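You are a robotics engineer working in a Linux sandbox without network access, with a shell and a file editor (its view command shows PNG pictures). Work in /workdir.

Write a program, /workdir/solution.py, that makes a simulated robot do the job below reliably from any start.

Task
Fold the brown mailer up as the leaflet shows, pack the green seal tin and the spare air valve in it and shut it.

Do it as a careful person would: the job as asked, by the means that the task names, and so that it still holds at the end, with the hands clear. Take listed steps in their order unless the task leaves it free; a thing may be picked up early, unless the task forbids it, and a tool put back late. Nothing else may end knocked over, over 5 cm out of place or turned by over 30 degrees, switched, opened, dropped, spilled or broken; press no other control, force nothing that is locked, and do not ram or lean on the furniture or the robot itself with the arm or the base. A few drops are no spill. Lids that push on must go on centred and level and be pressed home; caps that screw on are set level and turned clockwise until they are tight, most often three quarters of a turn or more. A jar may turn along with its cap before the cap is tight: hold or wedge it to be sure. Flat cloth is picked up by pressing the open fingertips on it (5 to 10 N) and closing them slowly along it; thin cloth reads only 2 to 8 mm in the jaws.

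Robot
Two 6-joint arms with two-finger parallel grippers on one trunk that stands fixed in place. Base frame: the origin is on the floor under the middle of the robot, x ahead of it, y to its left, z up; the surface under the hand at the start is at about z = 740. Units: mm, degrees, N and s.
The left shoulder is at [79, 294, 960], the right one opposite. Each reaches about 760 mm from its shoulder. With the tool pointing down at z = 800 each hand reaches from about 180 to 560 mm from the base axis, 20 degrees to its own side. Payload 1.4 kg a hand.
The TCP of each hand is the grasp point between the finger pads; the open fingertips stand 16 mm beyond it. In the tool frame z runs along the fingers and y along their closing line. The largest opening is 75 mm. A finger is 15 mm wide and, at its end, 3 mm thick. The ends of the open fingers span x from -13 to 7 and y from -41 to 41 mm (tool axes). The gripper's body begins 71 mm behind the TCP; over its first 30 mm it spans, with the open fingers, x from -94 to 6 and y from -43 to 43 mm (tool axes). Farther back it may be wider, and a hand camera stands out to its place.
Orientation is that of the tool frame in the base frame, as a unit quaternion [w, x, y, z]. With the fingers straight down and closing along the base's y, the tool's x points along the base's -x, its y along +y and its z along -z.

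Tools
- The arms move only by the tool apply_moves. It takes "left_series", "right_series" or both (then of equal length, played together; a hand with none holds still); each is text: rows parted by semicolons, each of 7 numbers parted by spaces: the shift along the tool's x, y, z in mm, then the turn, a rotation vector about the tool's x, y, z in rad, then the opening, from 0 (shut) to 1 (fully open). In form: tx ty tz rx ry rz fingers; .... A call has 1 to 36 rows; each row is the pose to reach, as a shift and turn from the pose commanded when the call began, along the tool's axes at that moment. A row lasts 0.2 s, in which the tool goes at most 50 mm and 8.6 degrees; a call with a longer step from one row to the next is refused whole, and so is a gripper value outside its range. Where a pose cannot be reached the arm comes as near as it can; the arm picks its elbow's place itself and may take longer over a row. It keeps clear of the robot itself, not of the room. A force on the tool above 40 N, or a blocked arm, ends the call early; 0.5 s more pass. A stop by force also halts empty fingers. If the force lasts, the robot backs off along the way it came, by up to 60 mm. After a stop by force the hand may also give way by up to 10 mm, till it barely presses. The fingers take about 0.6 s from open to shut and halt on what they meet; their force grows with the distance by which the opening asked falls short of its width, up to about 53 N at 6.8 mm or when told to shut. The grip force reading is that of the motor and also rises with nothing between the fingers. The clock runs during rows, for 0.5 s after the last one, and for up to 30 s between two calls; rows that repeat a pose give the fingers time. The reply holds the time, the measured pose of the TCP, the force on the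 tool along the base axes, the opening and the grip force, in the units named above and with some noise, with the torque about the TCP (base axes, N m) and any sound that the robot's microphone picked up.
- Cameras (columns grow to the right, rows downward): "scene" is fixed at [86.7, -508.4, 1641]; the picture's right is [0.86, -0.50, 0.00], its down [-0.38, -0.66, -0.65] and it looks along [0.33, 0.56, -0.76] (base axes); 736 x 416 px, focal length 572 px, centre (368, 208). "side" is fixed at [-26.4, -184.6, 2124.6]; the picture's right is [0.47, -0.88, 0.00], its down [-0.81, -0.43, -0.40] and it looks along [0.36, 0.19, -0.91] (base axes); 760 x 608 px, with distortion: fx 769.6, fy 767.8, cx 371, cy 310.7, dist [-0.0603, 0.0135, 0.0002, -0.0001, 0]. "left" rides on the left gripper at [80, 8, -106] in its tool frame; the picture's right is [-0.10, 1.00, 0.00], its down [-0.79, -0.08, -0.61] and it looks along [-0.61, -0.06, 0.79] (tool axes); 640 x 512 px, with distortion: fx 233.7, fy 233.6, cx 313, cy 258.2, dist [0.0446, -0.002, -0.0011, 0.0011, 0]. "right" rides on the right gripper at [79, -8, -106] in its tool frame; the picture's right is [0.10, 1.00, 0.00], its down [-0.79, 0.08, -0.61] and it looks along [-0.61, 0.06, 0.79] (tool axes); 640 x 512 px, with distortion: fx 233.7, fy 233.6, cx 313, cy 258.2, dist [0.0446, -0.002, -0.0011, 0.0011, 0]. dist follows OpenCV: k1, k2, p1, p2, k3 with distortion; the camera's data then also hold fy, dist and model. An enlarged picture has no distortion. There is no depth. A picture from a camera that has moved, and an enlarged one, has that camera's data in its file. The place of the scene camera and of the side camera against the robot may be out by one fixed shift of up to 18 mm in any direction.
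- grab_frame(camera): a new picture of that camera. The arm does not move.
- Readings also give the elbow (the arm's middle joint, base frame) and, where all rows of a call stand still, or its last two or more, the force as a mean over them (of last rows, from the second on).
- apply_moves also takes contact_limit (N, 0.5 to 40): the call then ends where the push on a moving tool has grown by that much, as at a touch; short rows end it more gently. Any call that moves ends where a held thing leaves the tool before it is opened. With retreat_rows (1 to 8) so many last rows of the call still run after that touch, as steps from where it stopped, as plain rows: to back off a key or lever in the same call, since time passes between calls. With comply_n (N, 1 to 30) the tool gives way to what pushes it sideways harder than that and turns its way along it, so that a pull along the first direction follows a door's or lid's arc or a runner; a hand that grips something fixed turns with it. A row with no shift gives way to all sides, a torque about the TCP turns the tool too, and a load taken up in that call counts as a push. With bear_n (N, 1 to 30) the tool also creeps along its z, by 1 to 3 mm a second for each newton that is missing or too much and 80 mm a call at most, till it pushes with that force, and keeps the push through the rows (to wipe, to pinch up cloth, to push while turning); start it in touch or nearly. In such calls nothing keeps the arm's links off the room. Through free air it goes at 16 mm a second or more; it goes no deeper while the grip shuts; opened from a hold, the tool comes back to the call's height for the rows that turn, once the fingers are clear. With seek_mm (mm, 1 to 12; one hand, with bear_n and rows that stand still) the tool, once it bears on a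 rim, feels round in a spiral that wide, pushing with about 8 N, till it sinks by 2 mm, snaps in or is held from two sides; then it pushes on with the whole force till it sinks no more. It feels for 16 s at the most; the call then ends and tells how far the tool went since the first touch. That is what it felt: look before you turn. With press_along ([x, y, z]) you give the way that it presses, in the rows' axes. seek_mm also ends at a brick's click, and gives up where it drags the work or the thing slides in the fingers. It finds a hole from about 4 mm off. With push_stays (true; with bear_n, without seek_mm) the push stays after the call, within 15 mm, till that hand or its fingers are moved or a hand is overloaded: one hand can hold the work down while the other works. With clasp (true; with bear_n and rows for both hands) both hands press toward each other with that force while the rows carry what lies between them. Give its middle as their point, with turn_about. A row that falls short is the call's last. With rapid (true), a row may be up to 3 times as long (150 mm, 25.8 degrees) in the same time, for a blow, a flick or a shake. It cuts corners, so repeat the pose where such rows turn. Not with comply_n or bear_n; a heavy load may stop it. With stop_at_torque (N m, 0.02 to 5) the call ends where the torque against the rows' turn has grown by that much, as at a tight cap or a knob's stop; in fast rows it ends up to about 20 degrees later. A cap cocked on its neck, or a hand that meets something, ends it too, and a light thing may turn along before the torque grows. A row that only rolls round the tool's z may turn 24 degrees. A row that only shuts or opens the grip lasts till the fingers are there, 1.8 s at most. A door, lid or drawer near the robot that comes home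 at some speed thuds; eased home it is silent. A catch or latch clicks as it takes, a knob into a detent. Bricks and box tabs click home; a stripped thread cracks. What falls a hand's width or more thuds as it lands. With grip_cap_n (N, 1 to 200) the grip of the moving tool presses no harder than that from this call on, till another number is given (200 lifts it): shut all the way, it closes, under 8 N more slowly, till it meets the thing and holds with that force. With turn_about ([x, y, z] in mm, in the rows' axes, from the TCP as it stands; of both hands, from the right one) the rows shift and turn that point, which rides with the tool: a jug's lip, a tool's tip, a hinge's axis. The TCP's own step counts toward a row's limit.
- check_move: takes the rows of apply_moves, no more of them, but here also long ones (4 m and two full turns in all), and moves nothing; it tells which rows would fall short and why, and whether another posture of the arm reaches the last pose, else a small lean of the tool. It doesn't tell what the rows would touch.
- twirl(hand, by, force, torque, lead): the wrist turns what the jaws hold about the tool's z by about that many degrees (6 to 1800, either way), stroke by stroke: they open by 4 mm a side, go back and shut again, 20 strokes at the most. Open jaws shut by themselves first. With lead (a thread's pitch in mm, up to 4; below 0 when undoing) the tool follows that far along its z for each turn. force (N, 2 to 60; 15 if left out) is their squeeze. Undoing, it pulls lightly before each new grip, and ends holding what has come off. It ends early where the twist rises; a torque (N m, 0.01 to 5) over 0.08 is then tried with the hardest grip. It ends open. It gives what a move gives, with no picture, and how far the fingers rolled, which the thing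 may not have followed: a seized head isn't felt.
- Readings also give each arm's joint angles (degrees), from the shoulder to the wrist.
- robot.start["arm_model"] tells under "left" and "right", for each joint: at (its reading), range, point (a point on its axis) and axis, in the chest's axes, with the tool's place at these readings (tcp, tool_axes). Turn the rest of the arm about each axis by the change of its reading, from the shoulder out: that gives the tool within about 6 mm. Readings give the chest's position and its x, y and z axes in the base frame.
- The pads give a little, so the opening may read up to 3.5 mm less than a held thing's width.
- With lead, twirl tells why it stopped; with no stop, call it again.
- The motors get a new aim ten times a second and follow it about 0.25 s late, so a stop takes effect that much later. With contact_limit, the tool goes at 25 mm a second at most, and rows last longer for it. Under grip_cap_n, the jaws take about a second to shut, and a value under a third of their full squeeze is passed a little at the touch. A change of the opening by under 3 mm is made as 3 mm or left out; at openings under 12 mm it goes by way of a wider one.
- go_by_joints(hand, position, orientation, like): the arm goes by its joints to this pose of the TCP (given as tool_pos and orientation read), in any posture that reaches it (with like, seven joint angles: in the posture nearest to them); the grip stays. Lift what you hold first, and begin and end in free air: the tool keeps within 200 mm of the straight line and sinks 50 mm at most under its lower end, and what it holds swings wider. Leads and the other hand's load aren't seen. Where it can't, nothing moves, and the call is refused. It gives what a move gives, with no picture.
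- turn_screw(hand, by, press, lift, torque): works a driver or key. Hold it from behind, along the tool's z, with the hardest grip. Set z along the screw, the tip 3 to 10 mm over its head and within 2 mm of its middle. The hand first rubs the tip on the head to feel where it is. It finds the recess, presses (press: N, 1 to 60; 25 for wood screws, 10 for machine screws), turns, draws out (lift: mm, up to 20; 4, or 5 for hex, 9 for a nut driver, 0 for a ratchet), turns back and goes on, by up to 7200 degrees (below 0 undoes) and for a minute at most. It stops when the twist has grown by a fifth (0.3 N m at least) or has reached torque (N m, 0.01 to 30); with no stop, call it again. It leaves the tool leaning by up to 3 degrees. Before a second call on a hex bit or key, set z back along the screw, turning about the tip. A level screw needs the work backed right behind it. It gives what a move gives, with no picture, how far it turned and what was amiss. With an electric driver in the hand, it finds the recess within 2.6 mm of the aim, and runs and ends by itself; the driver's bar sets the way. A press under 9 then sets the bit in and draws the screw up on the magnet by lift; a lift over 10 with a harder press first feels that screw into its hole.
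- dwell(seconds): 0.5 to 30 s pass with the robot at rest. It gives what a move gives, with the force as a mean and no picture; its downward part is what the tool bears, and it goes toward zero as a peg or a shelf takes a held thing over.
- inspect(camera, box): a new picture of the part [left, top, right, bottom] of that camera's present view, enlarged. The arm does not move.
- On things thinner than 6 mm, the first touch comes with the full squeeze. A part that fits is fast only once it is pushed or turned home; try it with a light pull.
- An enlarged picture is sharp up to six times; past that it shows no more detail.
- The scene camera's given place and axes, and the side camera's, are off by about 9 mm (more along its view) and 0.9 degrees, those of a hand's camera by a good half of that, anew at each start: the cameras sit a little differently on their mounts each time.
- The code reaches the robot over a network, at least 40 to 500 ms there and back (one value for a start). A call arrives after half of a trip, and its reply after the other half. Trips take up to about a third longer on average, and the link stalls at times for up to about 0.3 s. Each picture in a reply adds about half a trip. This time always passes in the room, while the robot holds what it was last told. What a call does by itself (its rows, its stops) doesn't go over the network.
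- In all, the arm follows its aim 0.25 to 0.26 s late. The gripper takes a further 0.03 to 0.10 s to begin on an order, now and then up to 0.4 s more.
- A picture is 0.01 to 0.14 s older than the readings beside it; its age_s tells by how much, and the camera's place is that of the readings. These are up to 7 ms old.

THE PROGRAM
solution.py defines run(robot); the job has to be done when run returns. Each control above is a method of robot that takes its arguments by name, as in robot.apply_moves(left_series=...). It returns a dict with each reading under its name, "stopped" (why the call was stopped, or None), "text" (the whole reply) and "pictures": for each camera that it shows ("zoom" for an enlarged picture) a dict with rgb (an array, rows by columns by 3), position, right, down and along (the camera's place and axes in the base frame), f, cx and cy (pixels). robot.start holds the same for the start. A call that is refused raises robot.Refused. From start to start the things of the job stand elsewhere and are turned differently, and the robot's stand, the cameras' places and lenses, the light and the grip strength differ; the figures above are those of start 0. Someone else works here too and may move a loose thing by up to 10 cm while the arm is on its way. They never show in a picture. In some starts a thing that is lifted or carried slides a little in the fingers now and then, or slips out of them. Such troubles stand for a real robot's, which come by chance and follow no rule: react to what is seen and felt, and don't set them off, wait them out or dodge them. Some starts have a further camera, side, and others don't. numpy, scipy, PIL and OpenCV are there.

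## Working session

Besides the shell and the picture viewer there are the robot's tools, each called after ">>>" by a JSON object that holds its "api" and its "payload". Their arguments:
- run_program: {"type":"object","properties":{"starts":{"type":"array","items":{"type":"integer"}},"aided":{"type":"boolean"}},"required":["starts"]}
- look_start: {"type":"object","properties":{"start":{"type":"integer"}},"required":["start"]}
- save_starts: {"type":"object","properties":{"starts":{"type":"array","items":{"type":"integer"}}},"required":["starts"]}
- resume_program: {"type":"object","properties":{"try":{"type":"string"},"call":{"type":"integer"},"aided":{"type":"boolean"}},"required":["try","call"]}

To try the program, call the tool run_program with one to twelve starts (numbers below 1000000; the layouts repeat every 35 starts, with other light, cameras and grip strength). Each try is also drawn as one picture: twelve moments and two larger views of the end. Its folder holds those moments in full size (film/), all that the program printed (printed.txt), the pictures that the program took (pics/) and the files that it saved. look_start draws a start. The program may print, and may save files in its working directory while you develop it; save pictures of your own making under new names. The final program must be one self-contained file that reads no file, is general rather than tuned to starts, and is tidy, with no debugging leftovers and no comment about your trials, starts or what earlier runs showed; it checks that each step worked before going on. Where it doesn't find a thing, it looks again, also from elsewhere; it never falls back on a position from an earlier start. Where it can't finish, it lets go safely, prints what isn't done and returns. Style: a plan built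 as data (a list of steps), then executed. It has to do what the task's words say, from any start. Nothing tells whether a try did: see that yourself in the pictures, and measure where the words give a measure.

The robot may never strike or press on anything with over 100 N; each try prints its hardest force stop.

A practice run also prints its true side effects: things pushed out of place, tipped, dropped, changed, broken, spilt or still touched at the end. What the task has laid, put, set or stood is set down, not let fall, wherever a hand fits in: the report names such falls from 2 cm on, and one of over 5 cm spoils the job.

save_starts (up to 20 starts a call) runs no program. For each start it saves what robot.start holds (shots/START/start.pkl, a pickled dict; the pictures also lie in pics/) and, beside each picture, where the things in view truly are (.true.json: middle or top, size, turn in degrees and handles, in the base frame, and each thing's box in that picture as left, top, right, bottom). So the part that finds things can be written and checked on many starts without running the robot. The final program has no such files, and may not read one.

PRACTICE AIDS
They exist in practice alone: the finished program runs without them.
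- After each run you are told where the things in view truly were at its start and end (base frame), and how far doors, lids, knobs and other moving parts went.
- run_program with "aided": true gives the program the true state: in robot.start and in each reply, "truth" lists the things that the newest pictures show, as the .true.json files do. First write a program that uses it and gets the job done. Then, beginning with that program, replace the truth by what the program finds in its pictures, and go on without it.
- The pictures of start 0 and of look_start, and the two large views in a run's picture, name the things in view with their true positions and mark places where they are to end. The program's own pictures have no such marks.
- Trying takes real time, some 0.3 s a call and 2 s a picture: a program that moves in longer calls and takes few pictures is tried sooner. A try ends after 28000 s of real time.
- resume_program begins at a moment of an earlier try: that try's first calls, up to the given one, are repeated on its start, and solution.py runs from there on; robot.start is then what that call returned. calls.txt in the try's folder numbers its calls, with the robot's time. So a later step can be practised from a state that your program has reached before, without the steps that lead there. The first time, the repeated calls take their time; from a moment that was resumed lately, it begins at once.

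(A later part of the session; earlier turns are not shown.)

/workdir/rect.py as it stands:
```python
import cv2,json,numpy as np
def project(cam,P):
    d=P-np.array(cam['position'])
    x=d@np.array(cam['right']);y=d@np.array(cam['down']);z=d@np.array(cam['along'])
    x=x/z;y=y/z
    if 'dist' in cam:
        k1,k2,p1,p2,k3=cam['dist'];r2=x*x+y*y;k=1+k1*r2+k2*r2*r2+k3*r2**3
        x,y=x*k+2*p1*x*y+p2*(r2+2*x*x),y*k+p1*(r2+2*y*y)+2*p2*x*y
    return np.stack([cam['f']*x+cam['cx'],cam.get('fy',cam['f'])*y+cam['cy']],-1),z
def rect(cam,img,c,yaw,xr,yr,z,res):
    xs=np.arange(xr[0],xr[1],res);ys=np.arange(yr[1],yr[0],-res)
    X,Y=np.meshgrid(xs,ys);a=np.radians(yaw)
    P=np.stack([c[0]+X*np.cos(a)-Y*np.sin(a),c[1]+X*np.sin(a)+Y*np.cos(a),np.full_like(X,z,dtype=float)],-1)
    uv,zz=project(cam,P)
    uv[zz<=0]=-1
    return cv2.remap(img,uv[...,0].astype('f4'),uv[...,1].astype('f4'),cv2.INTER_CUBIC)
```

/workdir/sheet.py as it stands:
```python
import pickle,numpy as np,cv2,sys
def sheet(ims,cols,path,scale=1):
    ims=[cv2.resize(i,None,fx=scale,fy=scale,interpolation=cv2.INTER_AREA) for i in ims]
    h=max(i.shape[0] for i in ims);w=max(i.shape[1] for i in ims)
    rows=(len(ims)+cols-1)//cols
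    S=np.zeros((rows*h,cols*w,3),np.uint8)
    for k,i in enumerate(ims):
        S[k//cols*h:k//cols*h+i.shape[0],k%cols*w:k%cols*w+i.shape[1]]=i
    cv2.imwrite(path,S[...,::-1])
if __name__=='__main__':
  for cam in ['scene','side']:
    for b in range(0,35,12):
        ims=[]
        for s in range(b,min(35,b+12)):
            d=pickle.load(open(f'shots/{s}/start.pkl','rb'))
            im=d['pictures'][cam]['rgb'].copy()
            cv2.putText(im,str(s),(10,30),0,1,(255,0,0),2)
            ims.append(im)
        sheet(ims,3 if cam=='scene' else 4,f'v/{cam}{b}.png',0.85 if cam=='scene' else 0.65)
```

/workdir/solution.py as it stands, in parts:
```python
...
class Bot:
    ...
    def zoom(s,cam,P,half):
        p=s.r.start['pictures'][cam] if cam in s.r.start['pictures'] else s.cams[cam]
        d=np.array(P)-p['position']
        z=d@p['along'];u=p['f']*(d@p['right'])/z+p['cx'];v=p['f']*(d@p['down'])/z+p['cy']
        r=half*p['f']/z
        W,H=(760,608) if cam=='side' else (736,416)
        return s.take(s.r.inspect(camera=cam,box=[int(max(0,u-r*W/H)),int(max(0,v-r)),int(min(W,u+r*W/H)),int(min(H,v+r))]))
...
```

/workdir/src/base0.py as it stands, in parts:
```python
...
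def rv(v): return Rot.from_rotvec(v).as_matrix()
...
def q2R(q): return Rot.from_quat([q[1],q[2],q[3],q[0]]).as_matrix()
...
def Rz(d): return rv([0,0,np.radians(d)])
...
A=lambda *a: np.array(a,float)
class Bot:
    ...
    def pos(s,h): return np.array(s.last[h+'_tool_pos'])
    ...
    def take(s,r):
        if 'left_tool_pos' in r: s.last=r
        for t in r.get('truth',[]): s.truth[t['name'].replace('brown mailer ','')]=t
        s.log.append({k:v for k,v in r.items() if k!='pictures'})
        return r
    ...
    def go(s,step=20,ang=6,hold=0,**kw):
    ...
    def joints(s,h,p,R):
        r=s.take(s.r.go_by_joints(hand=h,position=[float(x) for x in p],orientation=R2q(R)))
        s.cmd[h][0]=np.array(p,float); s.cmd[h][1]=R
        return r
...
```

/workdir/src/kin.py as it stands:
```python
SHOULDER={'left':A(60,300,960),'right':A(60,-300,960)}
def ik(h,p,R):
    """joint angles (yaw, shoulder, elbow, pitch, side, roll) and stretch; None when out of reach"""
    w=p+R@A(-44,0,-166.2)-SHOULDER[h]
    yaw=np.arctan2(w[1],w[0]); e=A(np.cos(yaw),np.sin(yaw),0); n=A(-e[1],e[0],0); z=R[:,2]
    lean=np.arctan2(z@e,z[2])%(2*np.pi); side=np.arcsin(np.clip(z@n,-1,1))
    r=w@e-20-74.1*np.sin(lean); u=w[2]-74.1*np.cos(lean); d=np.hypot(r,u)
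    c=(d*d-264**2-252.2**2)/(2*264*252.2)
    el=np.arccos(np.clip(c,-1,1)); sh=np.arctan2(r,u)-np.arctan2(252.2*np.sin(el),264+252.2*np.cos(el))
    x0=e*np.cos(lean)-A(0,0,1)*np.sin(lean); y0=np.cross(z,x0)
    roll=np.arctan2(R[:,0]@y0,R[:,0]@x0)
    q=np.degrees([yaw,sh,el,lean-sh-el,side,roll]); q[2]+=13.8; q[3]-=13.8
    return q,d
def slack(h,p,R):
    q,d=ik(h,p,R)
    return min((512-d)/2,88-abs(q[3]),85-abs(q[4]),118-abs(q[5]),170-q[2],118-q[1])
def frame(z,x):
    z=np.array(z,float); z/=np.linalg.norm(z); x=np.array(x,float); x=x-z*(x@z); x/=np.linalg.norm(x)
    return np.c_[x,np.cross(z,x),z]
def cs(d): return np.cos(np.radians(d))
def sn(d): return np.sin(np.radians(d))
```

```bash
cd /workdir; cat > fit2.py <<'E'
exec(open('/workdir/src/base0.py').read()); exec(open('/workdir/src/kin.py').read())
np.set_printoptions(precision=2)
def axes(h,p,R):
    q,_=ik(h,p,R); yaw,sh,el,pi=np.radians(q[:4]); el-=np.radians(13.8); pi+=np.radians(13.8)
    e=A(np.cos(yaw),np.sin(yaw),0); n=A(-e[1],e[0],0); Z=A(0,0,1); d=lambda a: e*np.sin(a)+Z*np.cos(a)
    S=SHOULDER[h]; P2=S+20*e; P3=P2+264*d(sh); P4=P3+252.2*d(sh+el); lean=sh+el+pi; P5=P4+74.1*d(lean)
    return [(Z,S),(n,P2),(n,P3),(n,P4),(np.cross(n,d(lean)),P5),(R[:,2],P5)]
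def skew(v): return np.array([[0,-v[2],v[1]],[v[2],0,-v[0]],[-v[1],v[0],0]])
for run in ('018_start2','018_start16'):
  F=pickle.load(open(f'runs/{run}/fit.pkl','rb'))
  for hand in ('right','left'):
    for model in ('dq+mount','dq+mount+tool','dq+mount+grav','dq+mount+geo'):
      J=[];Y=[]
      for h,x,p,R,c,rd,cmd in F:
        if h!=hand: continue
        ax=axes(h,p,R); c=np.array(c)
        cols=[np.r_[np.cross(a,c-o),a]*np.radians(1) for a,o in ax]; sig=[2]*6
        cols+=[np.r_[R[:,k],0,0,0] for k in range(3)]+[np.r_[0,0,0,R[:,k]]*np.radians(1) for k in range(3)]; sig+=[4]*3+[1]*3
        cols+=[np.r_[1,0,0,0,0,0],np.r_[0,1,0,0,0,0],np.r_[0,0,1,0,0,0]]; sig+=[.5,.5,.5]
        if 'tool' in model: sig[6:12]=[10]*3+[4]*3
        if 'grav' in model:
            m=[(ax[2][1],1.0),(ax[3][1],.8),(p+R@A(-44,0,-110),1.0)]
            for k in (1,2,3,4):
                a,o=ax[k]; tau=sum(np.cross((P-o)/1000,A(0,0,-9.81*M))@a for P,M in m[min(k-1,2):])
                cols.append(cols[k]*tau); sig.append(1)
        if 'geo' in model:
            for k in range(1,6):
                a,o=ax[k]; b=np.cross(a,ax[k-1][0]) if k in(1,4,5) else None
                if b is not None: cols.append(np.r_[np.cross(b,c-o),b]*np.radians(1)); sig.append(1)
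        w=np.r_[[1/.4]*3,[1/np.radians(.15)]*3]
        J.append(np.array(cols).T*w[:,None]); Y.append(x*w)
      J=np.vstack(J);Y=np.concatenate(Y); sig=np.array(sig)
      H=J.T@J+np.diag(1/sig**2); s=np.linalg.solve(H,J.T@Y); r=(Y-J@s).reshape(-1,6)/w
      print(run,hand,model,'rms mm',r[:,:3].std(0),'deg',np.degrees(r[:,3:].std(0))); print('   dq',s[:6],'mount',s[6:12],'base',s[12:15],s[15:]); 
      if model=='dq+mount': print('   sd',np.sqrt(np.diag(np.linalg.inv(H))))
E
python3 fit2.py
```

```text
018_start2 right dq+mount rms mm [0.53 0.44 0.44] deg [0.15 0.12 0.17]
   dq [ 0.7  -0.    0.35 -0.55  2.53 -2.13] mount [ 5.32 -0.02  4.2  -0.44  0.66 -0.56] base [0.85 1.38 0.33] []
   sd [0.06 0.1  0.14 0.12 0.06 0.8  0.21 1.74 0.36 0.06 0.06 0.8  0.39 0.38 0.46]
018_start2 right dq+mount+tool rms mm [0.53 0.43 0.44] deg [0.15 0.12 0.17]
   dq [ 0.7  -0.01  0.36 -0.55  2.53 -0.81] mount [ 5.15 -2.87  4.23 -0.44  0.66 -1.89] base [0.84 1.39 0.34] []
018_start2 right dq+mount+grav rms mm [0.51 0.38 0.32] deg [0.11 0.11 0.17]
   dq [ 0.69 -0.19  1.14 -0.23  2.49 -2.2 ] mount [ 5.6   0.03  5.32 -0.41  0.62 -0.51] base [0.5  1.11 0.09] [ 0.02 -0.29  0.77  0.49]
018_start2 right dq+mount+geo rms mm [0.54 0.42 0.45] deg [0.15 0.12 0.15]
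   dq [ 0.7  -0.01  0.34 -0.49  2.18 -2.16] mount [ 5.3  -0.04  4.29 -0.44  0.66 -0.58] base [0.85 1.36 0.36] [-0.36  0.07 -0.05]
018_start2 left dq+mount rms mm [1.02 0.76 0.72] deg [0.17 0.28 0.16]
   dq [ 0.66  0.72 -1.04  2.4  -1.66 -3.63] mount [ 7.56 -3.93 -3.91 -0.23 -0.13 -0.25] base [ 3.15 -0.23  0.42] []
   sd [0.07 0.12 0.17 0.15 0.07 0.81 0.25 1.74 0.56 0.08 0.08 0.8  0.42 0.4  0.48]
018_start2 left dq+mount+tool rms mm [1.02 0.76 0.73] deg [0.17 0.28 0.16]
   dq [ 0.66  0.74 -1.04  2.39 -1.66 -1.61] mount [ 7.87 -8.29 -4.   -0.23 -0.13 -2.28] base [ 3.16 -0.22  0.42] []
018_start2 left dq+mount+grav rms mm [0.95 0.82 0.5 ] deg [0.11 0.08 0.15]
   dq [ 0.74  1.08  0.77  2.99 -1.62 -3.46] mount [ 7.91 -4.01 -2.14 -0.29 -0.13 -0.29] base [ 2.08 -0.04  0.18] [-0.03 -0.62  1.79 -0.67]
018_start2 left dq+mount+geo rms mm [0.96 0.86 0.43] deg [0.12 0.11 0.16]
   dq [ 0.76  0.31 -1.01  1.75 -2.05 -4.86] mount [ 7.8  -4.49 -1.09 -0.21 -0.24 -0.53] base [ 2.43 -0.54  0.15] [-0.42  1.61  1.13]
018_start16 right dq+mount rms mm [0.59 0.7  0.79] deg [0.3  0.24 0.28]
   dq [ 0.48 -0.74  1.71 -2.63  0.34 -2.57] mount [  3.23   1.44 -10.78   0.14   0.27  -0.6 ] base [-1.63  0.03  0.64] []
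   sd [0.06 0.1  0.14 0.12 0.06 0.81 0.21 1.74 0.36 0.06 0.06 0.8  0.39 0.38 0.46]
018_start16 right dq+mount+tool rms mm [0.59 0.7  0.79] deg [0.3  0.24 0.28]
   dq [ 0.48 -0.74  1.71 -2.64  0.34 -1.54] mount [  3.09  -0.79 -10.86   0.14   0.28  -1.63] base [-1.64  0.04  0.62] []
018_start16 right dq+mount+grav rms mm [0.63 0.68 0.66] deg [0.24 0.22 0.26]
   dq [ 0.47 -1.78  2.8  -2.15  0.26 -2.63] mount [ 3.51  1.46 -9.18  0.16  0.16 -0.55] base [-1.64 -0.05 -0.  ] [ 0.1  -0.35  0.82  1.39]
018_start16 right dq+mount+geo rms mm [0.61 0.7  0.8 ] deg [0.29 0.24 0.26]
   dq [ 0.5  -0.63  1.6  -2.32  0.27 -2.63] mount [  3.2    1.38 -11.28   0.16   0.33  -0.62] base [-1.58 -0.03  0.66] [-0.07  0.09 -0.38]
018_start16 left dq+mount rms mm [0.95 0.57 0.87] deg [0.32 0.3  0.31]
   dq [ 0.69  0.45 -0.1   0.88  0.17 -1.68] mount [ 8.93  0.05 -8.91  0.3   0.1  -0.3 ] base [1.89 0.24 0.49] []
   sd [0.07 0.12 0.17 0.15 0.07 0.81 0.25 1.75 0.56 0.08 0.08 0.81 0.42 0.4  0.48]
018_start16 left dq+mount+tool rms mm [0.95 0.58 0.87] deg [0.32 0.3  0.31]
   dq [ 0.69  0.47 -0.11  0.87  0.17 -0.73] mount [ 9.08 -2.   -9.07  0.3   0.1  -1.26] base [1.9  0.24 0.48] []
018_start16 left dq+mount+grav rms mm [0.98 0.59 0.69] deg [0.16 0.18 0.3 ]
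   dq [ 0.75 -0.11  1.07  1.57  0.23 -1.53] mount [ 9.11  0.03 -6.38  0.25  0.06 -0.35] base [1.18 0.26 0.14] [ 0.05 -0.43  2.21  0.85]
018_start16 left dq+mount+geo rms mm [0.97 0.64 0.68] deg [0.2  0.2  0.32]
   dq [ 0.8   0.23 -0.21  0.73 -0.18 -2.99] mount [ 9.12 -0.54 -7.15  0.29  0.04 -0.58] base [ 1.26 -0.18  0.15] [-0.39  1.71  0.51]
```

```bash
cd /workdir; cat > src/e6.py <<'E'
def run(robot):
    b=Bot(robot)
    t=b.truth['brown mailer']; C=A(*t['centre'][:2],740); M=Rz(t['yaw'])
    W=lambda x,y,z: C+M@A(x,y,z)
    def T(x,y,z,zd,xd,g=0):
        R=M@frame(zd,xd); return (W(x,y,z)-R@A(0,0,16),R,g)
    def st(tag,cam='right'):
        b.take(robot.grab_frame(camera=cam)); print(tag,M.T@(b.pos('right')-b.cmd['right'][0]),b.last['stopped'] or '',[b.truth[k]['now'] for k in ('front wall','right front ear','left front ear','right outer wall')],b.truth['brown mailer']['centre'])
    hold=lambda z: T(-65,30,z,(sn(25),0,-cs(25)),(0,-1,0))
    tip=lambda y,z,t=0: T(45,y,z,(0,sn(t),-cs(t)),(-1,0,0))
    b.joints('left',*hold(120)[:2]); b.joints('right',*tip(-128,150)[:2])
    b.go(right=tip(-128,25),left=hold(30),step=40)
    b.go(right=tip(-128,-4),left=hold(-8),step=8)
    b.go(right=tip(-91,-2),step=6); b.go(right=tip(-91,8),step=1)
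    arc=lambda a,t=0,pre=24,dz=2: tip(-51.5-61*cs(a)-3+pre,61*sn(a)+dz,t)
    b.go(right=[arc(a) for a in (15,25,35,45)],step=6); st('45')
    b.go(right=[tip(-130,50,0),tip(-135,20,40),tip(-135,5,40)],step=15); st(' rel')
    b.go(right=[tip(-100,5,40)],step=8); st('under')
    sw=lambda a,r=42,t=40: tip(-51.5-r*cs(a)-4*sn(a),r*sn(a)-3*cs(a)+2,t)
    a0=20
    for a in (90,90,120,140,155,170,190):
        path=[sw(k) for k in np.linspace(a0,a,8)]
        b.go(right=path,step=10); st(f'a{a}')
        b.go(right=[sw(k,46) for k in np.linspace(a,a0,8)],step=15); st('   rel')
E
cat src/base0.py src/kin.py src/e6.py > solution.py
```

```text
(no output)
```

>>> {"api": "run_program", "payload": {"starts": [1,16], "aided": true}}

```text
start 1: the program crashed; ended at 2 s after 2 calls; force stops 0; side effects: none; picture: runs/019_start1/film.png
truly, at the start (base frame, mm): brown mailer middle [463.0, 10.0, 741.0], turned -89.0 degrees; green seal tin middle [416.0, 336.0, 748.0], turned -95.0 degrees; brown mailer inside top [467.0, 10.0, 743.0], turned -89.0 degrees; spare air valve middle [572.0, -295.0, 749.0], turned 50.0 degrees; brown mailer left front ear middle [381.0, 121.0, 741.0], turned to -0.0 degrees (shut 90.0, open 0.0); brown mailer left wall top middle [461.0, 168.0, 741.0], turned to -0.0 degrees (shut 90.0, open 0.0); brown mailer left outer wall middle [461.0, 134.0, 741.0], turned to -0.0 degrees (shut 90.0, open 0.0); brown mailer left inner wall middle [461.0, 201.0, 741.0], turned to -0.0 degrees (shut 90.0, open 0.0); brown mailer front wall middle [381.0, 9.0, 741.0], turned to 0.0 degrees (shut 90.0, open 0.0); brown mailer left back ear middle [542.0, 123.0, 741.0], turned to 0.0 degrees (shut 90.0, open 0.0); brown mailer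 right front ear middle [383.0, -104.0, 741.0], turned to -0.0 degrees (shut 90.0, open 0.0); brown mailer back wall middle [545.0, 11.0, 741.0], turned to -0.0 degrees (shut 90.0, open 0.0); brown mailer right inner wall middle [465.0, -181.0, 741.0], turned to -0.0 degrees (shut 90.0, open 0.0); brown mailer right outer wall middle [464.0, -114.0, 741.0], turned to -0.0 degrees (shut 90.0, open 0.0); brown mailer left lid wing middle [624.0, 116.0, 741.0], turned to 0.0 degrees (shut 90.0, open 0.0); brown mailer right wall top middle [464.0, -148.0, 741.0], turned to -0.0 degrees (shut 90.0, open 0.0)
truly, at the end (base frame, mm): brown mailer middle [463.0, 10.0, 741.0], turned -89.0 degrees; green seal tin middle [416.0, 336.0, 748.0], turned -95.0 degrees; brown mailer inside top [467.0, 10.0, 743.0], turned -89.0 degrees; spare air valve middle [572.0, -295.0, 749.0], turned 50.0 degrees; brown mailer left outer wall middle [461.0, 134.0, 741.0], turned to -0.0 degrees (shut 90.0, open 0.0); brown mailer left back ear middle [542.0, 123.0, 741.0], turned to 0.0 degrees (shut 90.0, open 0.0); brown mailer left wall top middle [461.0, 168.0, 741.0], turned to -0.0 degrees (shut 90.0, open 0.0); brown mailer back wall middle [545.0, 11.0, 741.0], turned to -0.0 degrees (shut 90.0, open 0.0); brown mailer left front ear middle [381.0, 121.0, 741.0], turned to -0.0 degrees (shut 90.0, open 0.0); brown mailer left inner wall middle [461.0, 201.0, 741.0], turned to -0.0 degrees (shut 90.0, open 0.0); brown mailer front wall middle [381.0, 9.0, 741.0], turned to 0.0 degrees (shut 90.0, open 0.0); brown mailer left lid wing middle [624.0, 116.0, 741.0], turned to 0.0 degrees (shut 90.0, open 0.0); brown mailer lid middle [625.0, 12.0, 741.0], turned to -0.0 degrees (shut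 90.0, open 0.0); brown mailer right back ear middle [544.0, -102.0, 741.0], turned to 0.0 degrees (shut 90.0, open 0.0); brown mailer right outer wall middle [464.0, -114.0, 741.0], turned to -0.0 degrees (shut 90.0, open 0.0); brown mailer right front ear middle [383.0, -104.0, 741.0], turned to -0.0 degrees (shut 90.0, open 0.0)
truly, parts that move: brown mailer left front ear turns from 90 (shut) to 0 (open) degrees: -0 at the start, -0 to -0 on the way, -0 at the end; brown mailer left wall top turns from 90 (shut) to 0 (open) degrees: -0 at the start, -0 to -0 on the way, -0 at the end; brown mailer left outer wall turns from 90 (shut) to 0 (open) degrees: -0 at the start, -0 to -0 on the way, -0 at the end; brown mailer left inner wall turns from 90 (shut) to 0 (open) degrees: -0 at the start, -0 to -0 on the way, -0 at the end; brown mailer front wall turns from 90 (shut) to 0 (open) degrees: 0 at the start, 0 to 0 on the way, 0 at the end; brown mailer left back ear turns from 90 (shut) to 0 (open) degrees: 0 at the start, 0 to 0 on the way, 0 at the end; brown mailer right front ear turns from 90 (shut) to 0 (open) degrees: -0 at the start, -0 to -0 on the way, -0 at the end; brown mailer back wall turns from 90 (shut) to 0 (open) degrees: -0 at the start, -0 to -0 on the way, -0 at the end
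Traceback (most recent call last):
  File "solution.py", line 114, in run
    b.joints('left',*hold(120)[:2]); b.joints('right',*tip(-128,150)[:2])
                                     ~~~~~~~~^^^^^^^^^^^^^^^^^^^^^^^^^^^^
  File "solution.py", line 73, in joints
    r=s.take(s.r.go_by_joints(hand=h,position=[float(x) for x in p],orientation=R2q(R)))
             ~~~~~~~~~~~~~~~~^^^^^^^^^^^^^^^^^^^^^^^^^^^^^^^^^^^^^^^^^^^^^^^^^^^^^^^^^^
Refused: it found no way there; nothing moved

start 16: the program ran to its end; ended at 62 s after 61 calls; force stops 1, the hardest at 42 N; side effects: parcel is still touched; picture: runs/019_start16/film.png
truly, at the start (base frame, mm): brown mailer middle [403.0, -91.0, 741.0], turned -87.0 degrees; green seal tin middle [362.0, 218.0, 748.0], turned -40.0 degrees; brown mailer inside top [407.0, -91.0, 743.0], turned -87.0 degrees; spare air valve middle [377.0, -400.0, 749.0], turned -174.0 degrees; brown mailer right front ear middle [329.0, -208.0, 741.0], turned to -0.0 degrees (shut 90.0, open 0.0); brown mailer right inner wall middle [414.0, -281.0, 741.0], turned to -0.0 degrees (shut 90.0, open 0.0); brown mailer right wall top middle [412.0, -249.0, 741.0], turned to -0.0 degrees (shut 90.0, open 0.0); brown mailer right outer wall middle [410.0, -215.0, 741.0], turned to -0.0 degrees (shut 90.0, open 0.0); brown mailer left front ear middle [316.0, 17.0, 741.0], turned to -0.0 degrees (shut 90.0, open 0.0); brown mailer right back ear middle [490.0, -199.0, 741.0], turned to 0.0 degrees (shut 90.0, open 0.0); brown mailer left wall top middle [394.0, 67.0, 741.0], turned to -0.0 degrees (shut 90.0, open 0.0); brown mailer left inner wall middle [392.0, 100.0, 741.0], turned to -0.0 degrees (shut 90.0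, open 0.0); brown mailer left outer wall middle [396.0, 33.0, 741.0], turned to -0.0 degrees (shut 90.0, open 0.0); brown mailer front wall middle [321.0, -96.0, 741.0], turned to 0.0 degrees (shut 90.0, open 0.0); brown mailer left back ear middle [477.0, 26.0, 741.0], turned to 0.0 degrees (shut 90.0, open 0.0); brown mailer back wall middle [485.0, -86.0, 741.0], turned to -0.0 degrees (shut 90.0, open 0.0)
truly, at the end (base frame, mm): brown mailer middle [407.0, -96.0, 741.0], turned -84.0 degrees; green seal tin middle [362.0, 218.0, 748.0], turned -40.0 degrees; brown mailer inside top [411.0, -95.0, 743.0], turned -84.0 degrees; spare air valve middle [377.0, -400.0, 749.0], turned -174.0 degrees; brown mailer left outer wall middle [395.0, 28.0, 742.0], turned to 0.0 degrees (shut 90.0, open 0.0); brown mailer front wall middle [326.0, -104.0, 742.0], turned to 1.1 degrees (shut 90.0, open 0.0); brown mailer left back ear middle [477.0, 24.0, 742.0], turned to 0.0 degrees (shut 90.0, open 0.0); brown mailer left wall top middle [392.0, 61.0, 742.0], turned to -0.0 degrees (shut 90.0, open 0.0); brown mailer right front ear middle [338.0, -216.0, 742.0], turned to 0.0 degrees (shut 90.0, open 0.0); brown mailer back wall middle [489.0, -88.0, 741.0], turned to 0.0 degrees (shut 90.0, open 0.0); brown mailer left front ear middle [316.0, 8.0, 742.0], turned to -0.0 degrees (shut 90.0, open 0.0); brown mailer left inner wall middle [389.0, 94.0, 742.0], turned to -0.0 degrees (shut 90.0, open 0.0); brown mailer left lid wing middle [559.0, 24.0, 742.0], turned to 0.0 degrees (shut 90.0, open 0.0); brown mailer right outer wall middle [420.0, -219.0, 742.0], turned to 0.0 degrees (shut 90.0, open 0.0); brown mailer lid middle [569.0, -80.0, 741.0], turned to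 -0.0 degrees (shut 90.0, open 0.0); brown mailer right wall top middle [423.0, -253.0, 742.0], turned to 0.0 degrees (shut 90.0, open 0.0)
truly, parts that move: brown mailer right front ear turns from 90 (shut) to 0 (open) degrees: -0 at the start, -0 to -0 on the way, 0 at the end; brown mailer right inner wall turns from 90 (shut) to 0 (open) degrees: -0 at the start, -0 to -0 on the way, -0 at the end; brown mailer right wall top turns from 90 (shut) to 0 (open) degrees: -0 at the start, -0 to -0 on the way, 0 at the end; brown mailer right outer wall turns from 90 (shut) to 0 (open) degrees: -0 at the start, -0 to -0 on the way, 0 at the end; brown mailer left front ear turns from 90 (shut) to 0 (open) degrees: -0 at the start, -0 to -0 on the way, -0 at the end; brown mailer right back ear turns from 90 (shut) to 0 (open) degrees: 0 at the start, 0 to 0 on the way, 0 at the end; brown mailer left wall top turns from 90 (shut) to 0 (open) degrees: -0 at the start, -0 to -0 on the way, -0 at the end; brown mailer left inner wall turns from 90 (shut) to 0 (open) degrees: -0 at the start, -0 to -0 on the way, -0 at the end
45 [ 1.   1.7 -2.5]  [1.1, 0.0, 0.0, 0.0] [407.0, -94.0, 741.0]
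CHECK right hand would fall short: row 7, 8, 9, 10, 11, 12 (row 7: joint 6 at its end (1 is at the shoulder); short by 4.0 mm and 3.0 degrees; no clear posture reaches the last pose from here; it does with the tool turned by [8.0, 11.0, 7.0] degrees about the base axes)
 rel [ 4.6  4.7 33.9]  [1.1, 0.0, 0.0, 0.0] [407.0, -94.0, 741.0]
under [ 3.8  6.  20.6]  [1.1, 0.0, 0.0, 0.0] [407.0, -95.0, 741.0]
a90 [ 1.8 21.7 -0.9]  [1.1, 0.0, 0.0, 0.0] [407.0, -95.0, 741.0]
   rel [ 3.   7.7 17.8]  [1.1, 0.0, 0.0, 0.0] [407.0, -95.0, 741.0]
a90 [ 2.1 22.1 -0.5]  [1.1, 0.0, 0.0, -0.0] [407.0, -95.0, 741.0]
   rel [ 2.5  7.9 18.9]  [1.1, 0.0, 0.0, -0.0] [407.0, -95.0, 741.0]
a120 [  2.7  15.2 -11.3]  [1.1, 0.0, 0.0, -0.0] [407.0, -95.0, 741.0]
   rel [ 2.2  7.  18. ]  [1.1, 0.0, 0.0, -0.0] [407.0, -95.0, 741.0]
a140 [  3.3   8.2 -15.3]  [1.1, 0.0, 0.0, -0.0] [407.0, -95.0, 741.0]
   rel [ 2.2  6.7 17.6]  [1.1, 0.0, 0.0, -0.0] [407.0, -95.0, 741.0]
a155 [  2.9   3.4 -17.2]  [1.1, 0.0, 0.0, -0.0] [407.0, -95.0, 741.0]
   rel [ 3.1  6.6 17.3]  [1.1, 0.0, 0.0, -0.0] [407.0, -95.0, 741.0]
a170 [0. 0. 0.] stopped in row 15 (right hand): the force on the tool passed its limit at 42 N (the readings are from after the stop); the commanded pose is now the measured one [1.1, 0.0, 0.0, 0.0] [408.0, -95.0, 741.0]
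CHECK right hand would fall short: row 19 (row 19: joint 6 at its end (1 is at the shoulder); short by 9.0 mm and 0.0 degrees; no clear posture reaches the last pose from here; it does with the tool turned by [-1.0, 15.0, 0.0] degrees about the base axes)
   rel [2.4 0.4 4.7]  [1.1, 0.0, 0.0, 0.0] [407.0, -96.0, 741.0]
a190 [ 3.4 -1.2  3.3]  [1.1, 0.0, -0.0, 0.0] [407.0, -96.0, 741.0]
   rel [ 4.2 -1.9  1.9]  [1.1, 0.0, -0.0, 0.0] [407.0, -96.0, 741.0]
```

```bash
cd /workdir; python3 - <<'E'
exec(open('src/base0.py').read())
from sheet import sheet
from rect import project
ims=[]
for s in (1,2,16,23):
    d=pickle.load(open(f'shots/{s}/start.pkl','rb'))
    for h in ('left','right'):
        c=d['pictures'][h]; p=np.array(d[h+'_tool_pos']); R=q2R(d[h+'_orientation'])
        P=np.array([p+R@A(x,y,z) for y in (-37.5,37.5) for x,z in ((5,16),(-8,16),(5,-15),(5,-50))])
        uv=project(c,P)[0]
        im=cv2.resize(c['rgb'][215:365,190:450],None,fx=2.5,fy=2.5,interpolation=cv2.INTER_CUBIC)
        for u,v in uv: cv2.circle(im,(int((u-190+.5)*2.5),int((v-215+.5)*2.5)),2,(255,0,0),-1)
        ims.append(im)
sheet(ims,2,'v/a.png')
E
```

```text
(no output)
```

View /workdir/v/a.png

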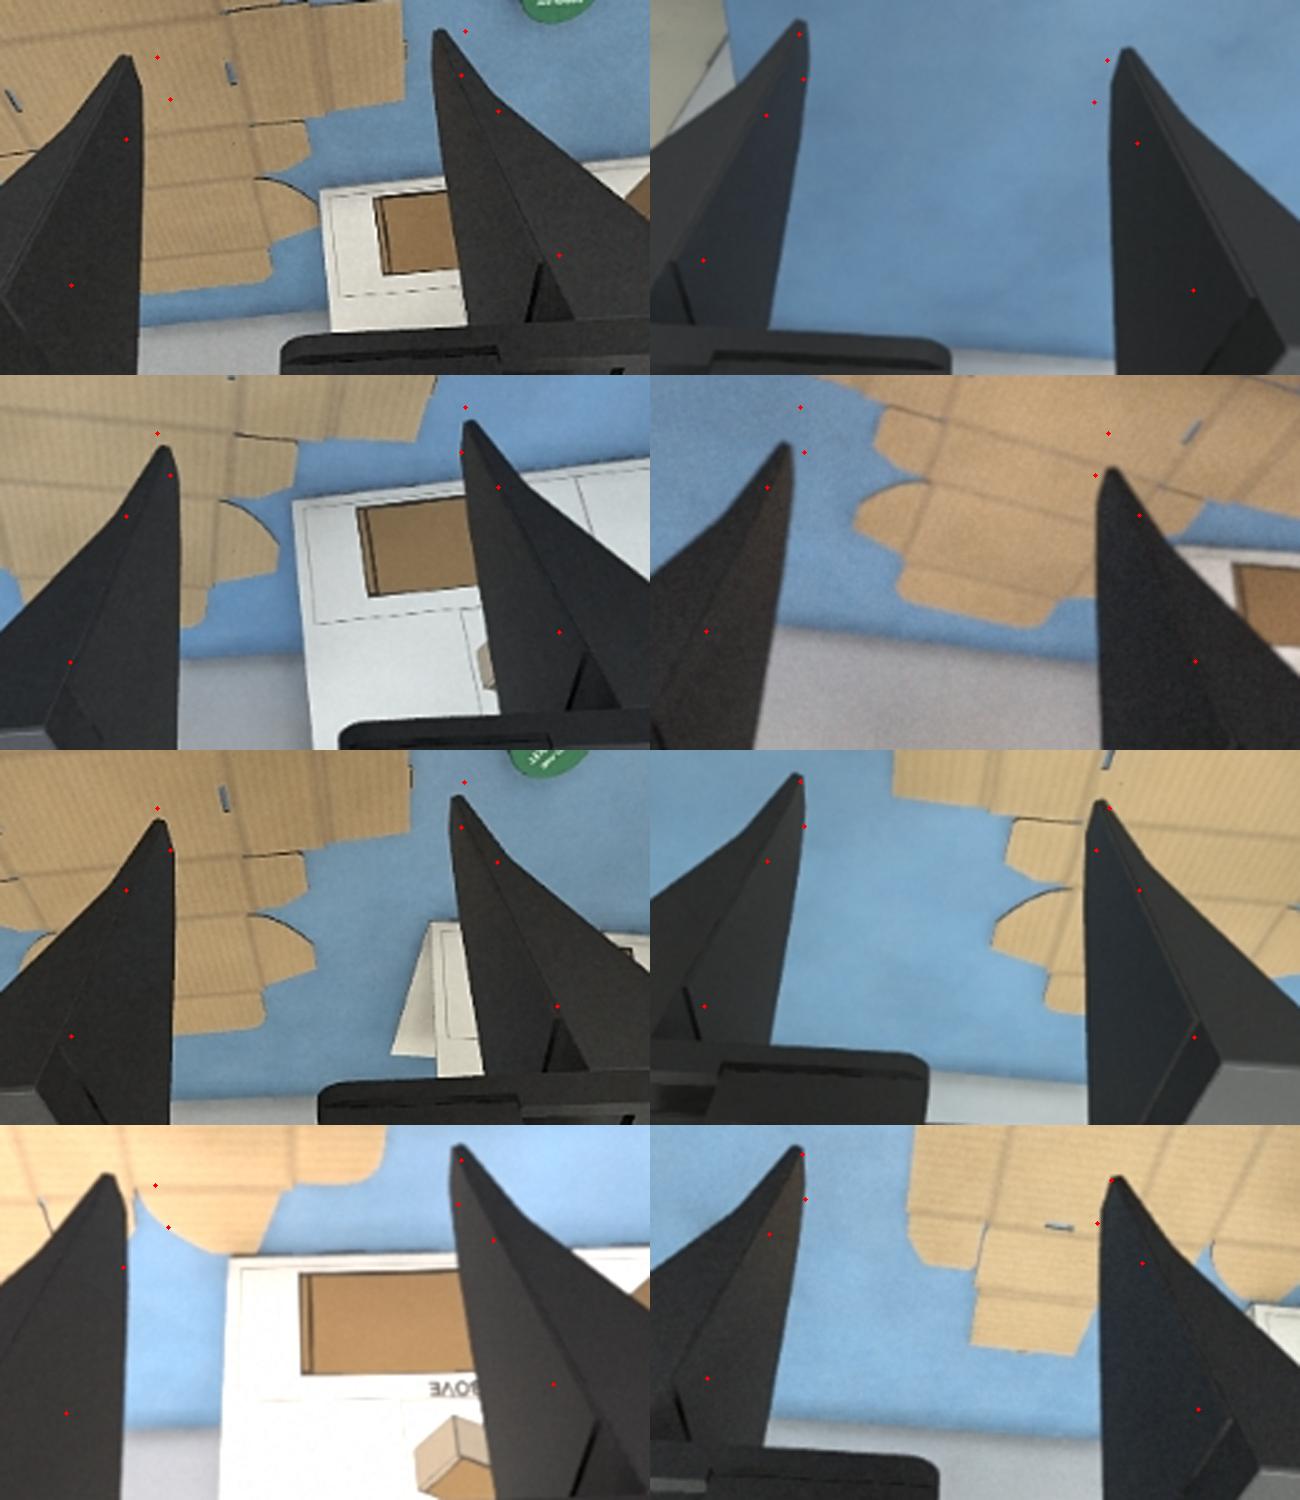

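```bash
cd /workdir; cat > fingerfit.py <<'E'
exec(open('/workdir/src/base0.py').read())
from scipy.optimize import least_squares
from scipy.ndimage import map_coordinates
np.set_printoptions(precision=2)
def proj(c,Pc):
    x=Pc[...,0]/Pc[...,2];y=Pc[...,1]/Pc[...,2]
    k1,k2,p1,p2,k3=c['dist'];r2=x*x+y*y;k=1+k1*r2+k2*r2*r2+k3*r2**3
    x,y=x*k+2*p1*x*y+p2*(r2+2*x*x),y*k+p1*(r2+2*y*y)+2*p2*x*y
    return np.stack([c['f']*x+c['cx'],c['fy']*y+c['cy']],-1)
ZI=A(14,10,3,-6,-16,-25,-32); ZO=A(15,8,0,-8,-16,-26,-36,-45)
shape=np.r_[A(-10,-13.5,-20,-29,-40,-51,-60),A(3,4.5,6.5,8,10.5,15,20,25),16]
def model(sh,gap):
    P=[];T=[]
    for s in (-1,1):
        inner=np.c_[sh[:7],np.full(7,s*gap/2),ZI]; outer=np.c_[np.full(8,5.),s*(gap/2+sh[7:15]),ZO]
        for L,sg in ((inner,s),(outer,-s)):
            for a,b in zip(L,L[1:]):
                for f in (.125,.375,.625,.875): P.append(a+(b-a)*f);T.append(sg*(b-a)/np.linalg.norm(b-a))
        for k in range(4): P.append(A(5,s*(gap/2+1.2+.2*k),sh[15]));T.append(A(0,-1,0))
    return np.array(P),np.array(T)
D=[]
for s in range(35):
    d=pickle.load(open(f'shots/{s}/start.pkl','rb'))
    for h in ('left','right'):
        c=d['pictures'][h]; p=np.array(d[h+'_tool_pos']); R=q2R(d[h+'_orientation'])
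        D.append(dict(s=s,h=h,c=c,g=cv2.GaussianBlur(c['rgb'].astype('f4').max(2),(0,0),.6),p=R.T@(c['position']-p),R=R.T@np.c_[c['right'],c['down'],c['along']],gap=d[h+'_finger_gap'],x=np.zeros(7)))
def uv(d,x,P): return proj(d['c'],(P-d['p']-x[:3])@(rv(np.radians(x[3:6]))@d['R']))
def measure(d,rng):
    P,T=model(shape,d['gap']); u=uv(d,d['x'],P); t=uv(d,d['x'],P+T)-u; t/=np.linalg.norm(t,axis=1)[:,None]; n=np.c_[-t[:,1],t[:,0]]
    k=np.arange(-rng-3,rng+3.1,.5); q=u[:,None]+n[:,None]*k[None,:,None]
    r=map_coordinates(d['g'],[q[...,1],q[...,0]],order=1)
    g=(r[:,7:-5]-r[:,5:-7])*(r[:,2:-10]<np.minimum(100,.7*r[:,10:-2]))
    j=g.argmax(1); i=np.arange(len(j)); good=(g[i,j]>12)&(j>0)&(j<g.shape[1]-1); j=np.clip(j,1,g.shape[1]-2)
    den=g[i,j-1]-2*g[i,j]+g[i,j+1]; sub=np.where(den<0,.5*(g[i,j-1]-g[i,j+1])/(den-1e-9),0)
    d['m']=u+n*(k[6:-6][j]+.5*sub)[:,None]; d['n']=n; d['good']=good
def res(d,x,sh):
    P,_=model(sh,d['gap']); return (((uv(d,x,P)-d['m'])*d['n']).sum(1)+x[6])[d['good']]
SIG=A(5,5,5,.5,.5,.5,.3)
for it,rng in enumerate((20,12,6,4,3,3,2,2,2)):
    for d in D:
        measure(d,rng); P,_=model(shape,d['gap'])
        f=lambda x: np.r_[(((uv(d,x,P)-d['m'])*d['n']).sum(1)+x[6])[d['good']]/(rng/5),x/SIG]
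        d['x']=least_squares(f,d['x'],loss='soft_l1').x
    if it>=2:
        H=np.eye(16)*1e-2;g=np.zeros(16)
        for d in D:
            if d['good'].sum()<90: continue
            r=res(d,d['x'],shape); w=1/np.sqrt(1+(r/(rng/5))**2)/(rng/5)
            Js=np.array([(res(d,d['x'],shape+e*.01)-r)/.01 for e in np.eye(16)]).T*w[:,None]
            Jx=np.array([(res(d,d['x']+e*.01,shape)-r)/.01 for e in np.eye(7)]).T*w[:,None]; r=r*w
            Hx=np.linalg.inv(Jx.T@Jx+np.diag(1/SIG**2)); B=Js.T@Jx
            H+=Js.T@Js-B@Hx@B.T; g+=Js.T@r-B@Hx@(Jx.T@r+d['x']/SIG**2)
        shape=shape-np.linalg.solve(H,g)
    ok=[d for d in D if d['good'].sum()>=90]; X=np.array([d['x'] for d in ok])
    print(rng,len(ok),np.median([np.median(abs(res(d,d['x'],shape))) for d in ok]),'mean',X.mean(0),'sd',X.std(0))
print(shape)
for d in D:
    if d['s'] in (1,2,16,23): print(d['s'],d['h'],d['good'].sum(),d['x'],np.median(abs(res(d,d['x'],shape))))
E
time python3 fingerfit.py
```

```text
20 67 0.9395534247971914 mean [-1.17  0.08  5.24 -0.06  0.09  0.01 -0.05] sd [3.93 2.54 4.25 0.14 0.21 0.22 0.06]
12 70 0.9557588551628474 mean [-0.41  0.32  5.19 -0.07 -0.28  0.01 -0.2 ] sd [4.27 2.95 4.89 0.19 0.19 0.16 0.07]
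6 70 0.9959454827734633 mean [ 1.07  0.2   4.   -0.09 -1.03 -0.04 -0.83] sd [4.38 3.24 5.01 0.27 0.39 0.38 0.18]
4 70 0.7617416124165685 mean [-0.33  0.15  0.77 -0.11  0.05 -0.05  0.12] sd [4.28 3.09 5.02 0.28 0.28 0.23 0.08]
3 70 0.23294663256294462 mean [-1.11  0.13  1.79 -0.12 -0.03 -0.05  0.01] sd [4.24 3.14 5.01 0.3  0.28 0.29 0.08]
3 70 0.12388895477614735 mean [-1.72  0.1   2.34 -0.12  0.13 -0.06  0.01] sd [4.2  3.08 5.02 0.3  0.29 0.28 0.08]
2 70 0.19139877004022032 mean [-1.87  0.05  2.61 -0.13  0.16 -0.08  0.03] sd [4.19 3.13 5.01 0.31 0.3  0.33 0.09]
2 70 0.12831064301959974 mean [-1.99  0.05  2.87 -0.13  0.24 -0.08  0.02] sd [4.18 3.13 5.02 0.32 0.3  0.32 0.09]
2 70 0.12409263296831982 mean [-1.98  0.05  3.07 -0.13  0.24 -0.08  0.02] sd [4.17 3.14 5.02 0.31 0.3  0.33 0.09]
[-12.79 -16.59 -22.12 -27.77 -34.34 -40.16 -45.07   2.4    3.61   5.02   6.37   9.52  13.7   17.84  21.53  17.74]
1 left 111 [-1.56  5.46  2.18 -0.48  0.02 -0.34  0.17] 0.13984297386652542
1 right 111 [-7.02 -1.45  4.6   0.23  0.43  0.07  0.03] 0.09869182373043742
2 left 112 [ 4.16 -2.1   0.5  -0.4   0.09 -0.23  0.05] 0.13203430809037597
2 right 112 [ 1.47 -0.12 10.86 -0.38  0.84 -0.11 -0.11] 0.1023588917721649
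16 left 111 [ 4.67  2.04 -2.77  0.16  0.49  0.12  0.17] 0.13281445718432638
16 right 110 [-0.19  0.71 -4.97 -0.17  0.62 -0.16  0.02] 0.11530643842370804
23 left 112 [-10.96   2.6   13.39  -0.67  -0.09  -0.45  -0.03] 0.16984175391676154
23 right 111 [-3.41  0.12  2.72  0.31  0.25 -0.38 -0.02] 0.11702445693419604
real	0m16.220s
user	0m15.262s
sys	0m0.504s
```

```bash
cd /workdir; python3 -c "
from sheet import sheet
import cv2,glob
fs=sorted(glob.glob('runs/005_start23/pics/*zoom.png'));print(fs)
ims=[cv2.imread(f)[...,::-1] for f in fs]
ims=[(255*(i/255.)**.6).astype('u1') for i in ims]
sheet(ims[:6],3,'v/a.png',0.62)"; cat runs/005_start23/printed.txt | head -30; tail -25 runs/005_start23/solution.py
```

```text
['runs/005_start23/pics/019_zoom.png', 'runs/005_start23/pics/020_zoom.png', 'runs/005_start23/pics/022_zoom.png', 'runs/005_start23/pics/023_zoom.png', 'runs/005_start23/pics/026_zoom.png', 'runs/005_start23/pics/027_zoom.png', 'runs/005_start23/pics/031_zoom.png', 'runs/005_start23/pics/032_zoom.png', 'runs/005_start23/pics/035_zoom.png', 'runs/005_start23/pics/036_zoom.png']
 l cmd [330. 200. 900.] err [-4.  -0.3  0. ] rot [-0.2  0.6 -1. ] F [-6.0, 1.2, -1.8] gap 75.0 
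 l cmd [400. 200. 900.] err [ 1.8 -3.6 -1.1] rot [-0.5 -0.9  0.5] F [-6.2, 0.9, -1.0] gap 75.0 
 l cmd [400. 130. 900.] err [ 0.9 -0.6  0.5] rot [-0.6 -0.5 -0.8] F [-7.6, 3.1, -2.1] gap 75.0 
 l cmd [400. 130. 850.] err [-3.8  0.1  1.7] rot [-0.1  0.6 -0.5] F [-0.5, 0.2, 3.0] gap 75.0 
 l cmd [400. 130. 900.] err [ 1.5 -1.  -4. ] rot [-0.5 -0.3 -0.3] F [-0.2, 0.3, -2.7] gap 75.0 
 l cmd [350. 130. 900.] err [-2.8  1.2 -1.2] rot [ 0.1  1.1 -0.5] F [7.0, -3.2, 0.0] gap 75.0 
 l cmd [350. 200. 900.] err [-1.5 -0.6 -1.3] rot [0.  0.7 0.9] F [6.9, -2.4, -0.1] gap 75.0 
clock: 9.7
left_tool_pos: [348.5, 199.4, 898.7]
left_orientation: [-0.006, -0.008, 1.0, 0.0]
left_wrist_force: [6.9, -2.4, -0.1]
left_torque: [-0.04, 0.07, 0.08]
left_finger_gap: 75.0
left_grip_force: 0.1
left_joint angles: [16.6, 19.5, 0.0, 100.5, 60.7, 89.8, 17.5]
left_elbow: [163.2, 269.1, 1209.1]
right_tool_pos: [273.3, -22.3, 984.3]
right_orientation: [0.003, -0.004, 1.0, 0.002]
right_wrist_force: [-0.3, 0.6, 0.0]
right_torque: [0.03, 0.02, 0.03]
right_finger_gap: 75.0
right_grip_force: 0.1
right_joint angles: [47.3, 23.7, 0.0, 74.8, 81.1, 90.1, 46.7]
right_elbow: [145.1, -206.9, 1202.0]
left joints allow a turn about the tool's z of: [140.0, -100.0]
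chest position: [-0.1, -0.2, 959.9]
chest axes: [[1.0, 0.0, 0.0], [0.0, 1.0, 0.0], [0.0, 0.0, 1.0]]
dx l cmd [352. 200. 900.] err [-1.9  0.2 -1.2] rot [-0.1  0.5  0.3] F [-3.5, 0.2, -1.8] gap 75.0 
dx l cmd [354. 200. 900.] err [-0.4 -0.8  0.2] rot [-0.2 -0.   0.5] F [-7.2, 2.1, -1.1] gap 75.0 
dx l cmd [356. 200. 900.] err [ 0.4 -1.   0.3] rot [-0.3 -0.1  0.5] F [-6.0, 1.7, -1.1] gap 75.0 
        return s.take(s.r.inspect(camera=cam,box=[int(max(0,u-r*W/H)),int(max(0,v-r)),int(min(W,u+r*W/H)),int(min(H,v+r))]))
def run(robot):
    b=Bot(robot)
    h='left'
    for p in [(330,200,900),(400,200,900),(400,130,900),(400,130,850),(400,130,900),(350,130,900),(350,200,900)]:
        r=b.go(left=(A(*p),DOWN)); b.rep(h)
    print(r['text'])
    for i in range(6):
        b.go(left=(b.cmd[h][0]+A(2,0,0),)); b.rep(h,'dx')
    r=b.joints(h,(400,200,900),DOWN); b.rep(h,'joints'); print(r['text'][:300])
    for y in (0,45,90,-90):
        b.go(left=(A(400,200,880),Rz(y)@DOWN,1)); b.rep(h,f'yaw{y}')
        b.zoom('side',A(400,200,950),130); b.zoom('scene',A(400,200,950),130)
    b.go(left=(A(400,200,880),DOWN,0),hold=3)
    b.zoom('side',A(400,200,950),130); b.zoom('scene',A(400,200,950),130)
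    r=robot.grab_frame(camera='left'); print(r['text'],r.keys())
    b.go(left=(A(420,80,790),DOWN,0))
    for z in range(770,725,-4):
        b.go(left=(A(420,80,z),DOWN,0),hold=2); b.rep(h,'z')
    for d in range(0,40,5):
        b.go(left=(A(420,80+d,730),DOWN,0),hold=2); b.rep(h,'y'); print(b.truth['brown mailer'])
    b.go(left=(A(420,120,800),DOWN,0)); b.rep(h)
    r=b.go(left=(A(420,120,730),DOWN,0),contact_limit=5); b.rep(h); print(r['text'])
    b.go(left=(b.cmd[h][0]+A(0,0,50),)); b.rep(h)
    print(robot.check_move(left_series='300 0 0 0 0 0 0; -400 0 0 0 0 0 0')['text'])
```

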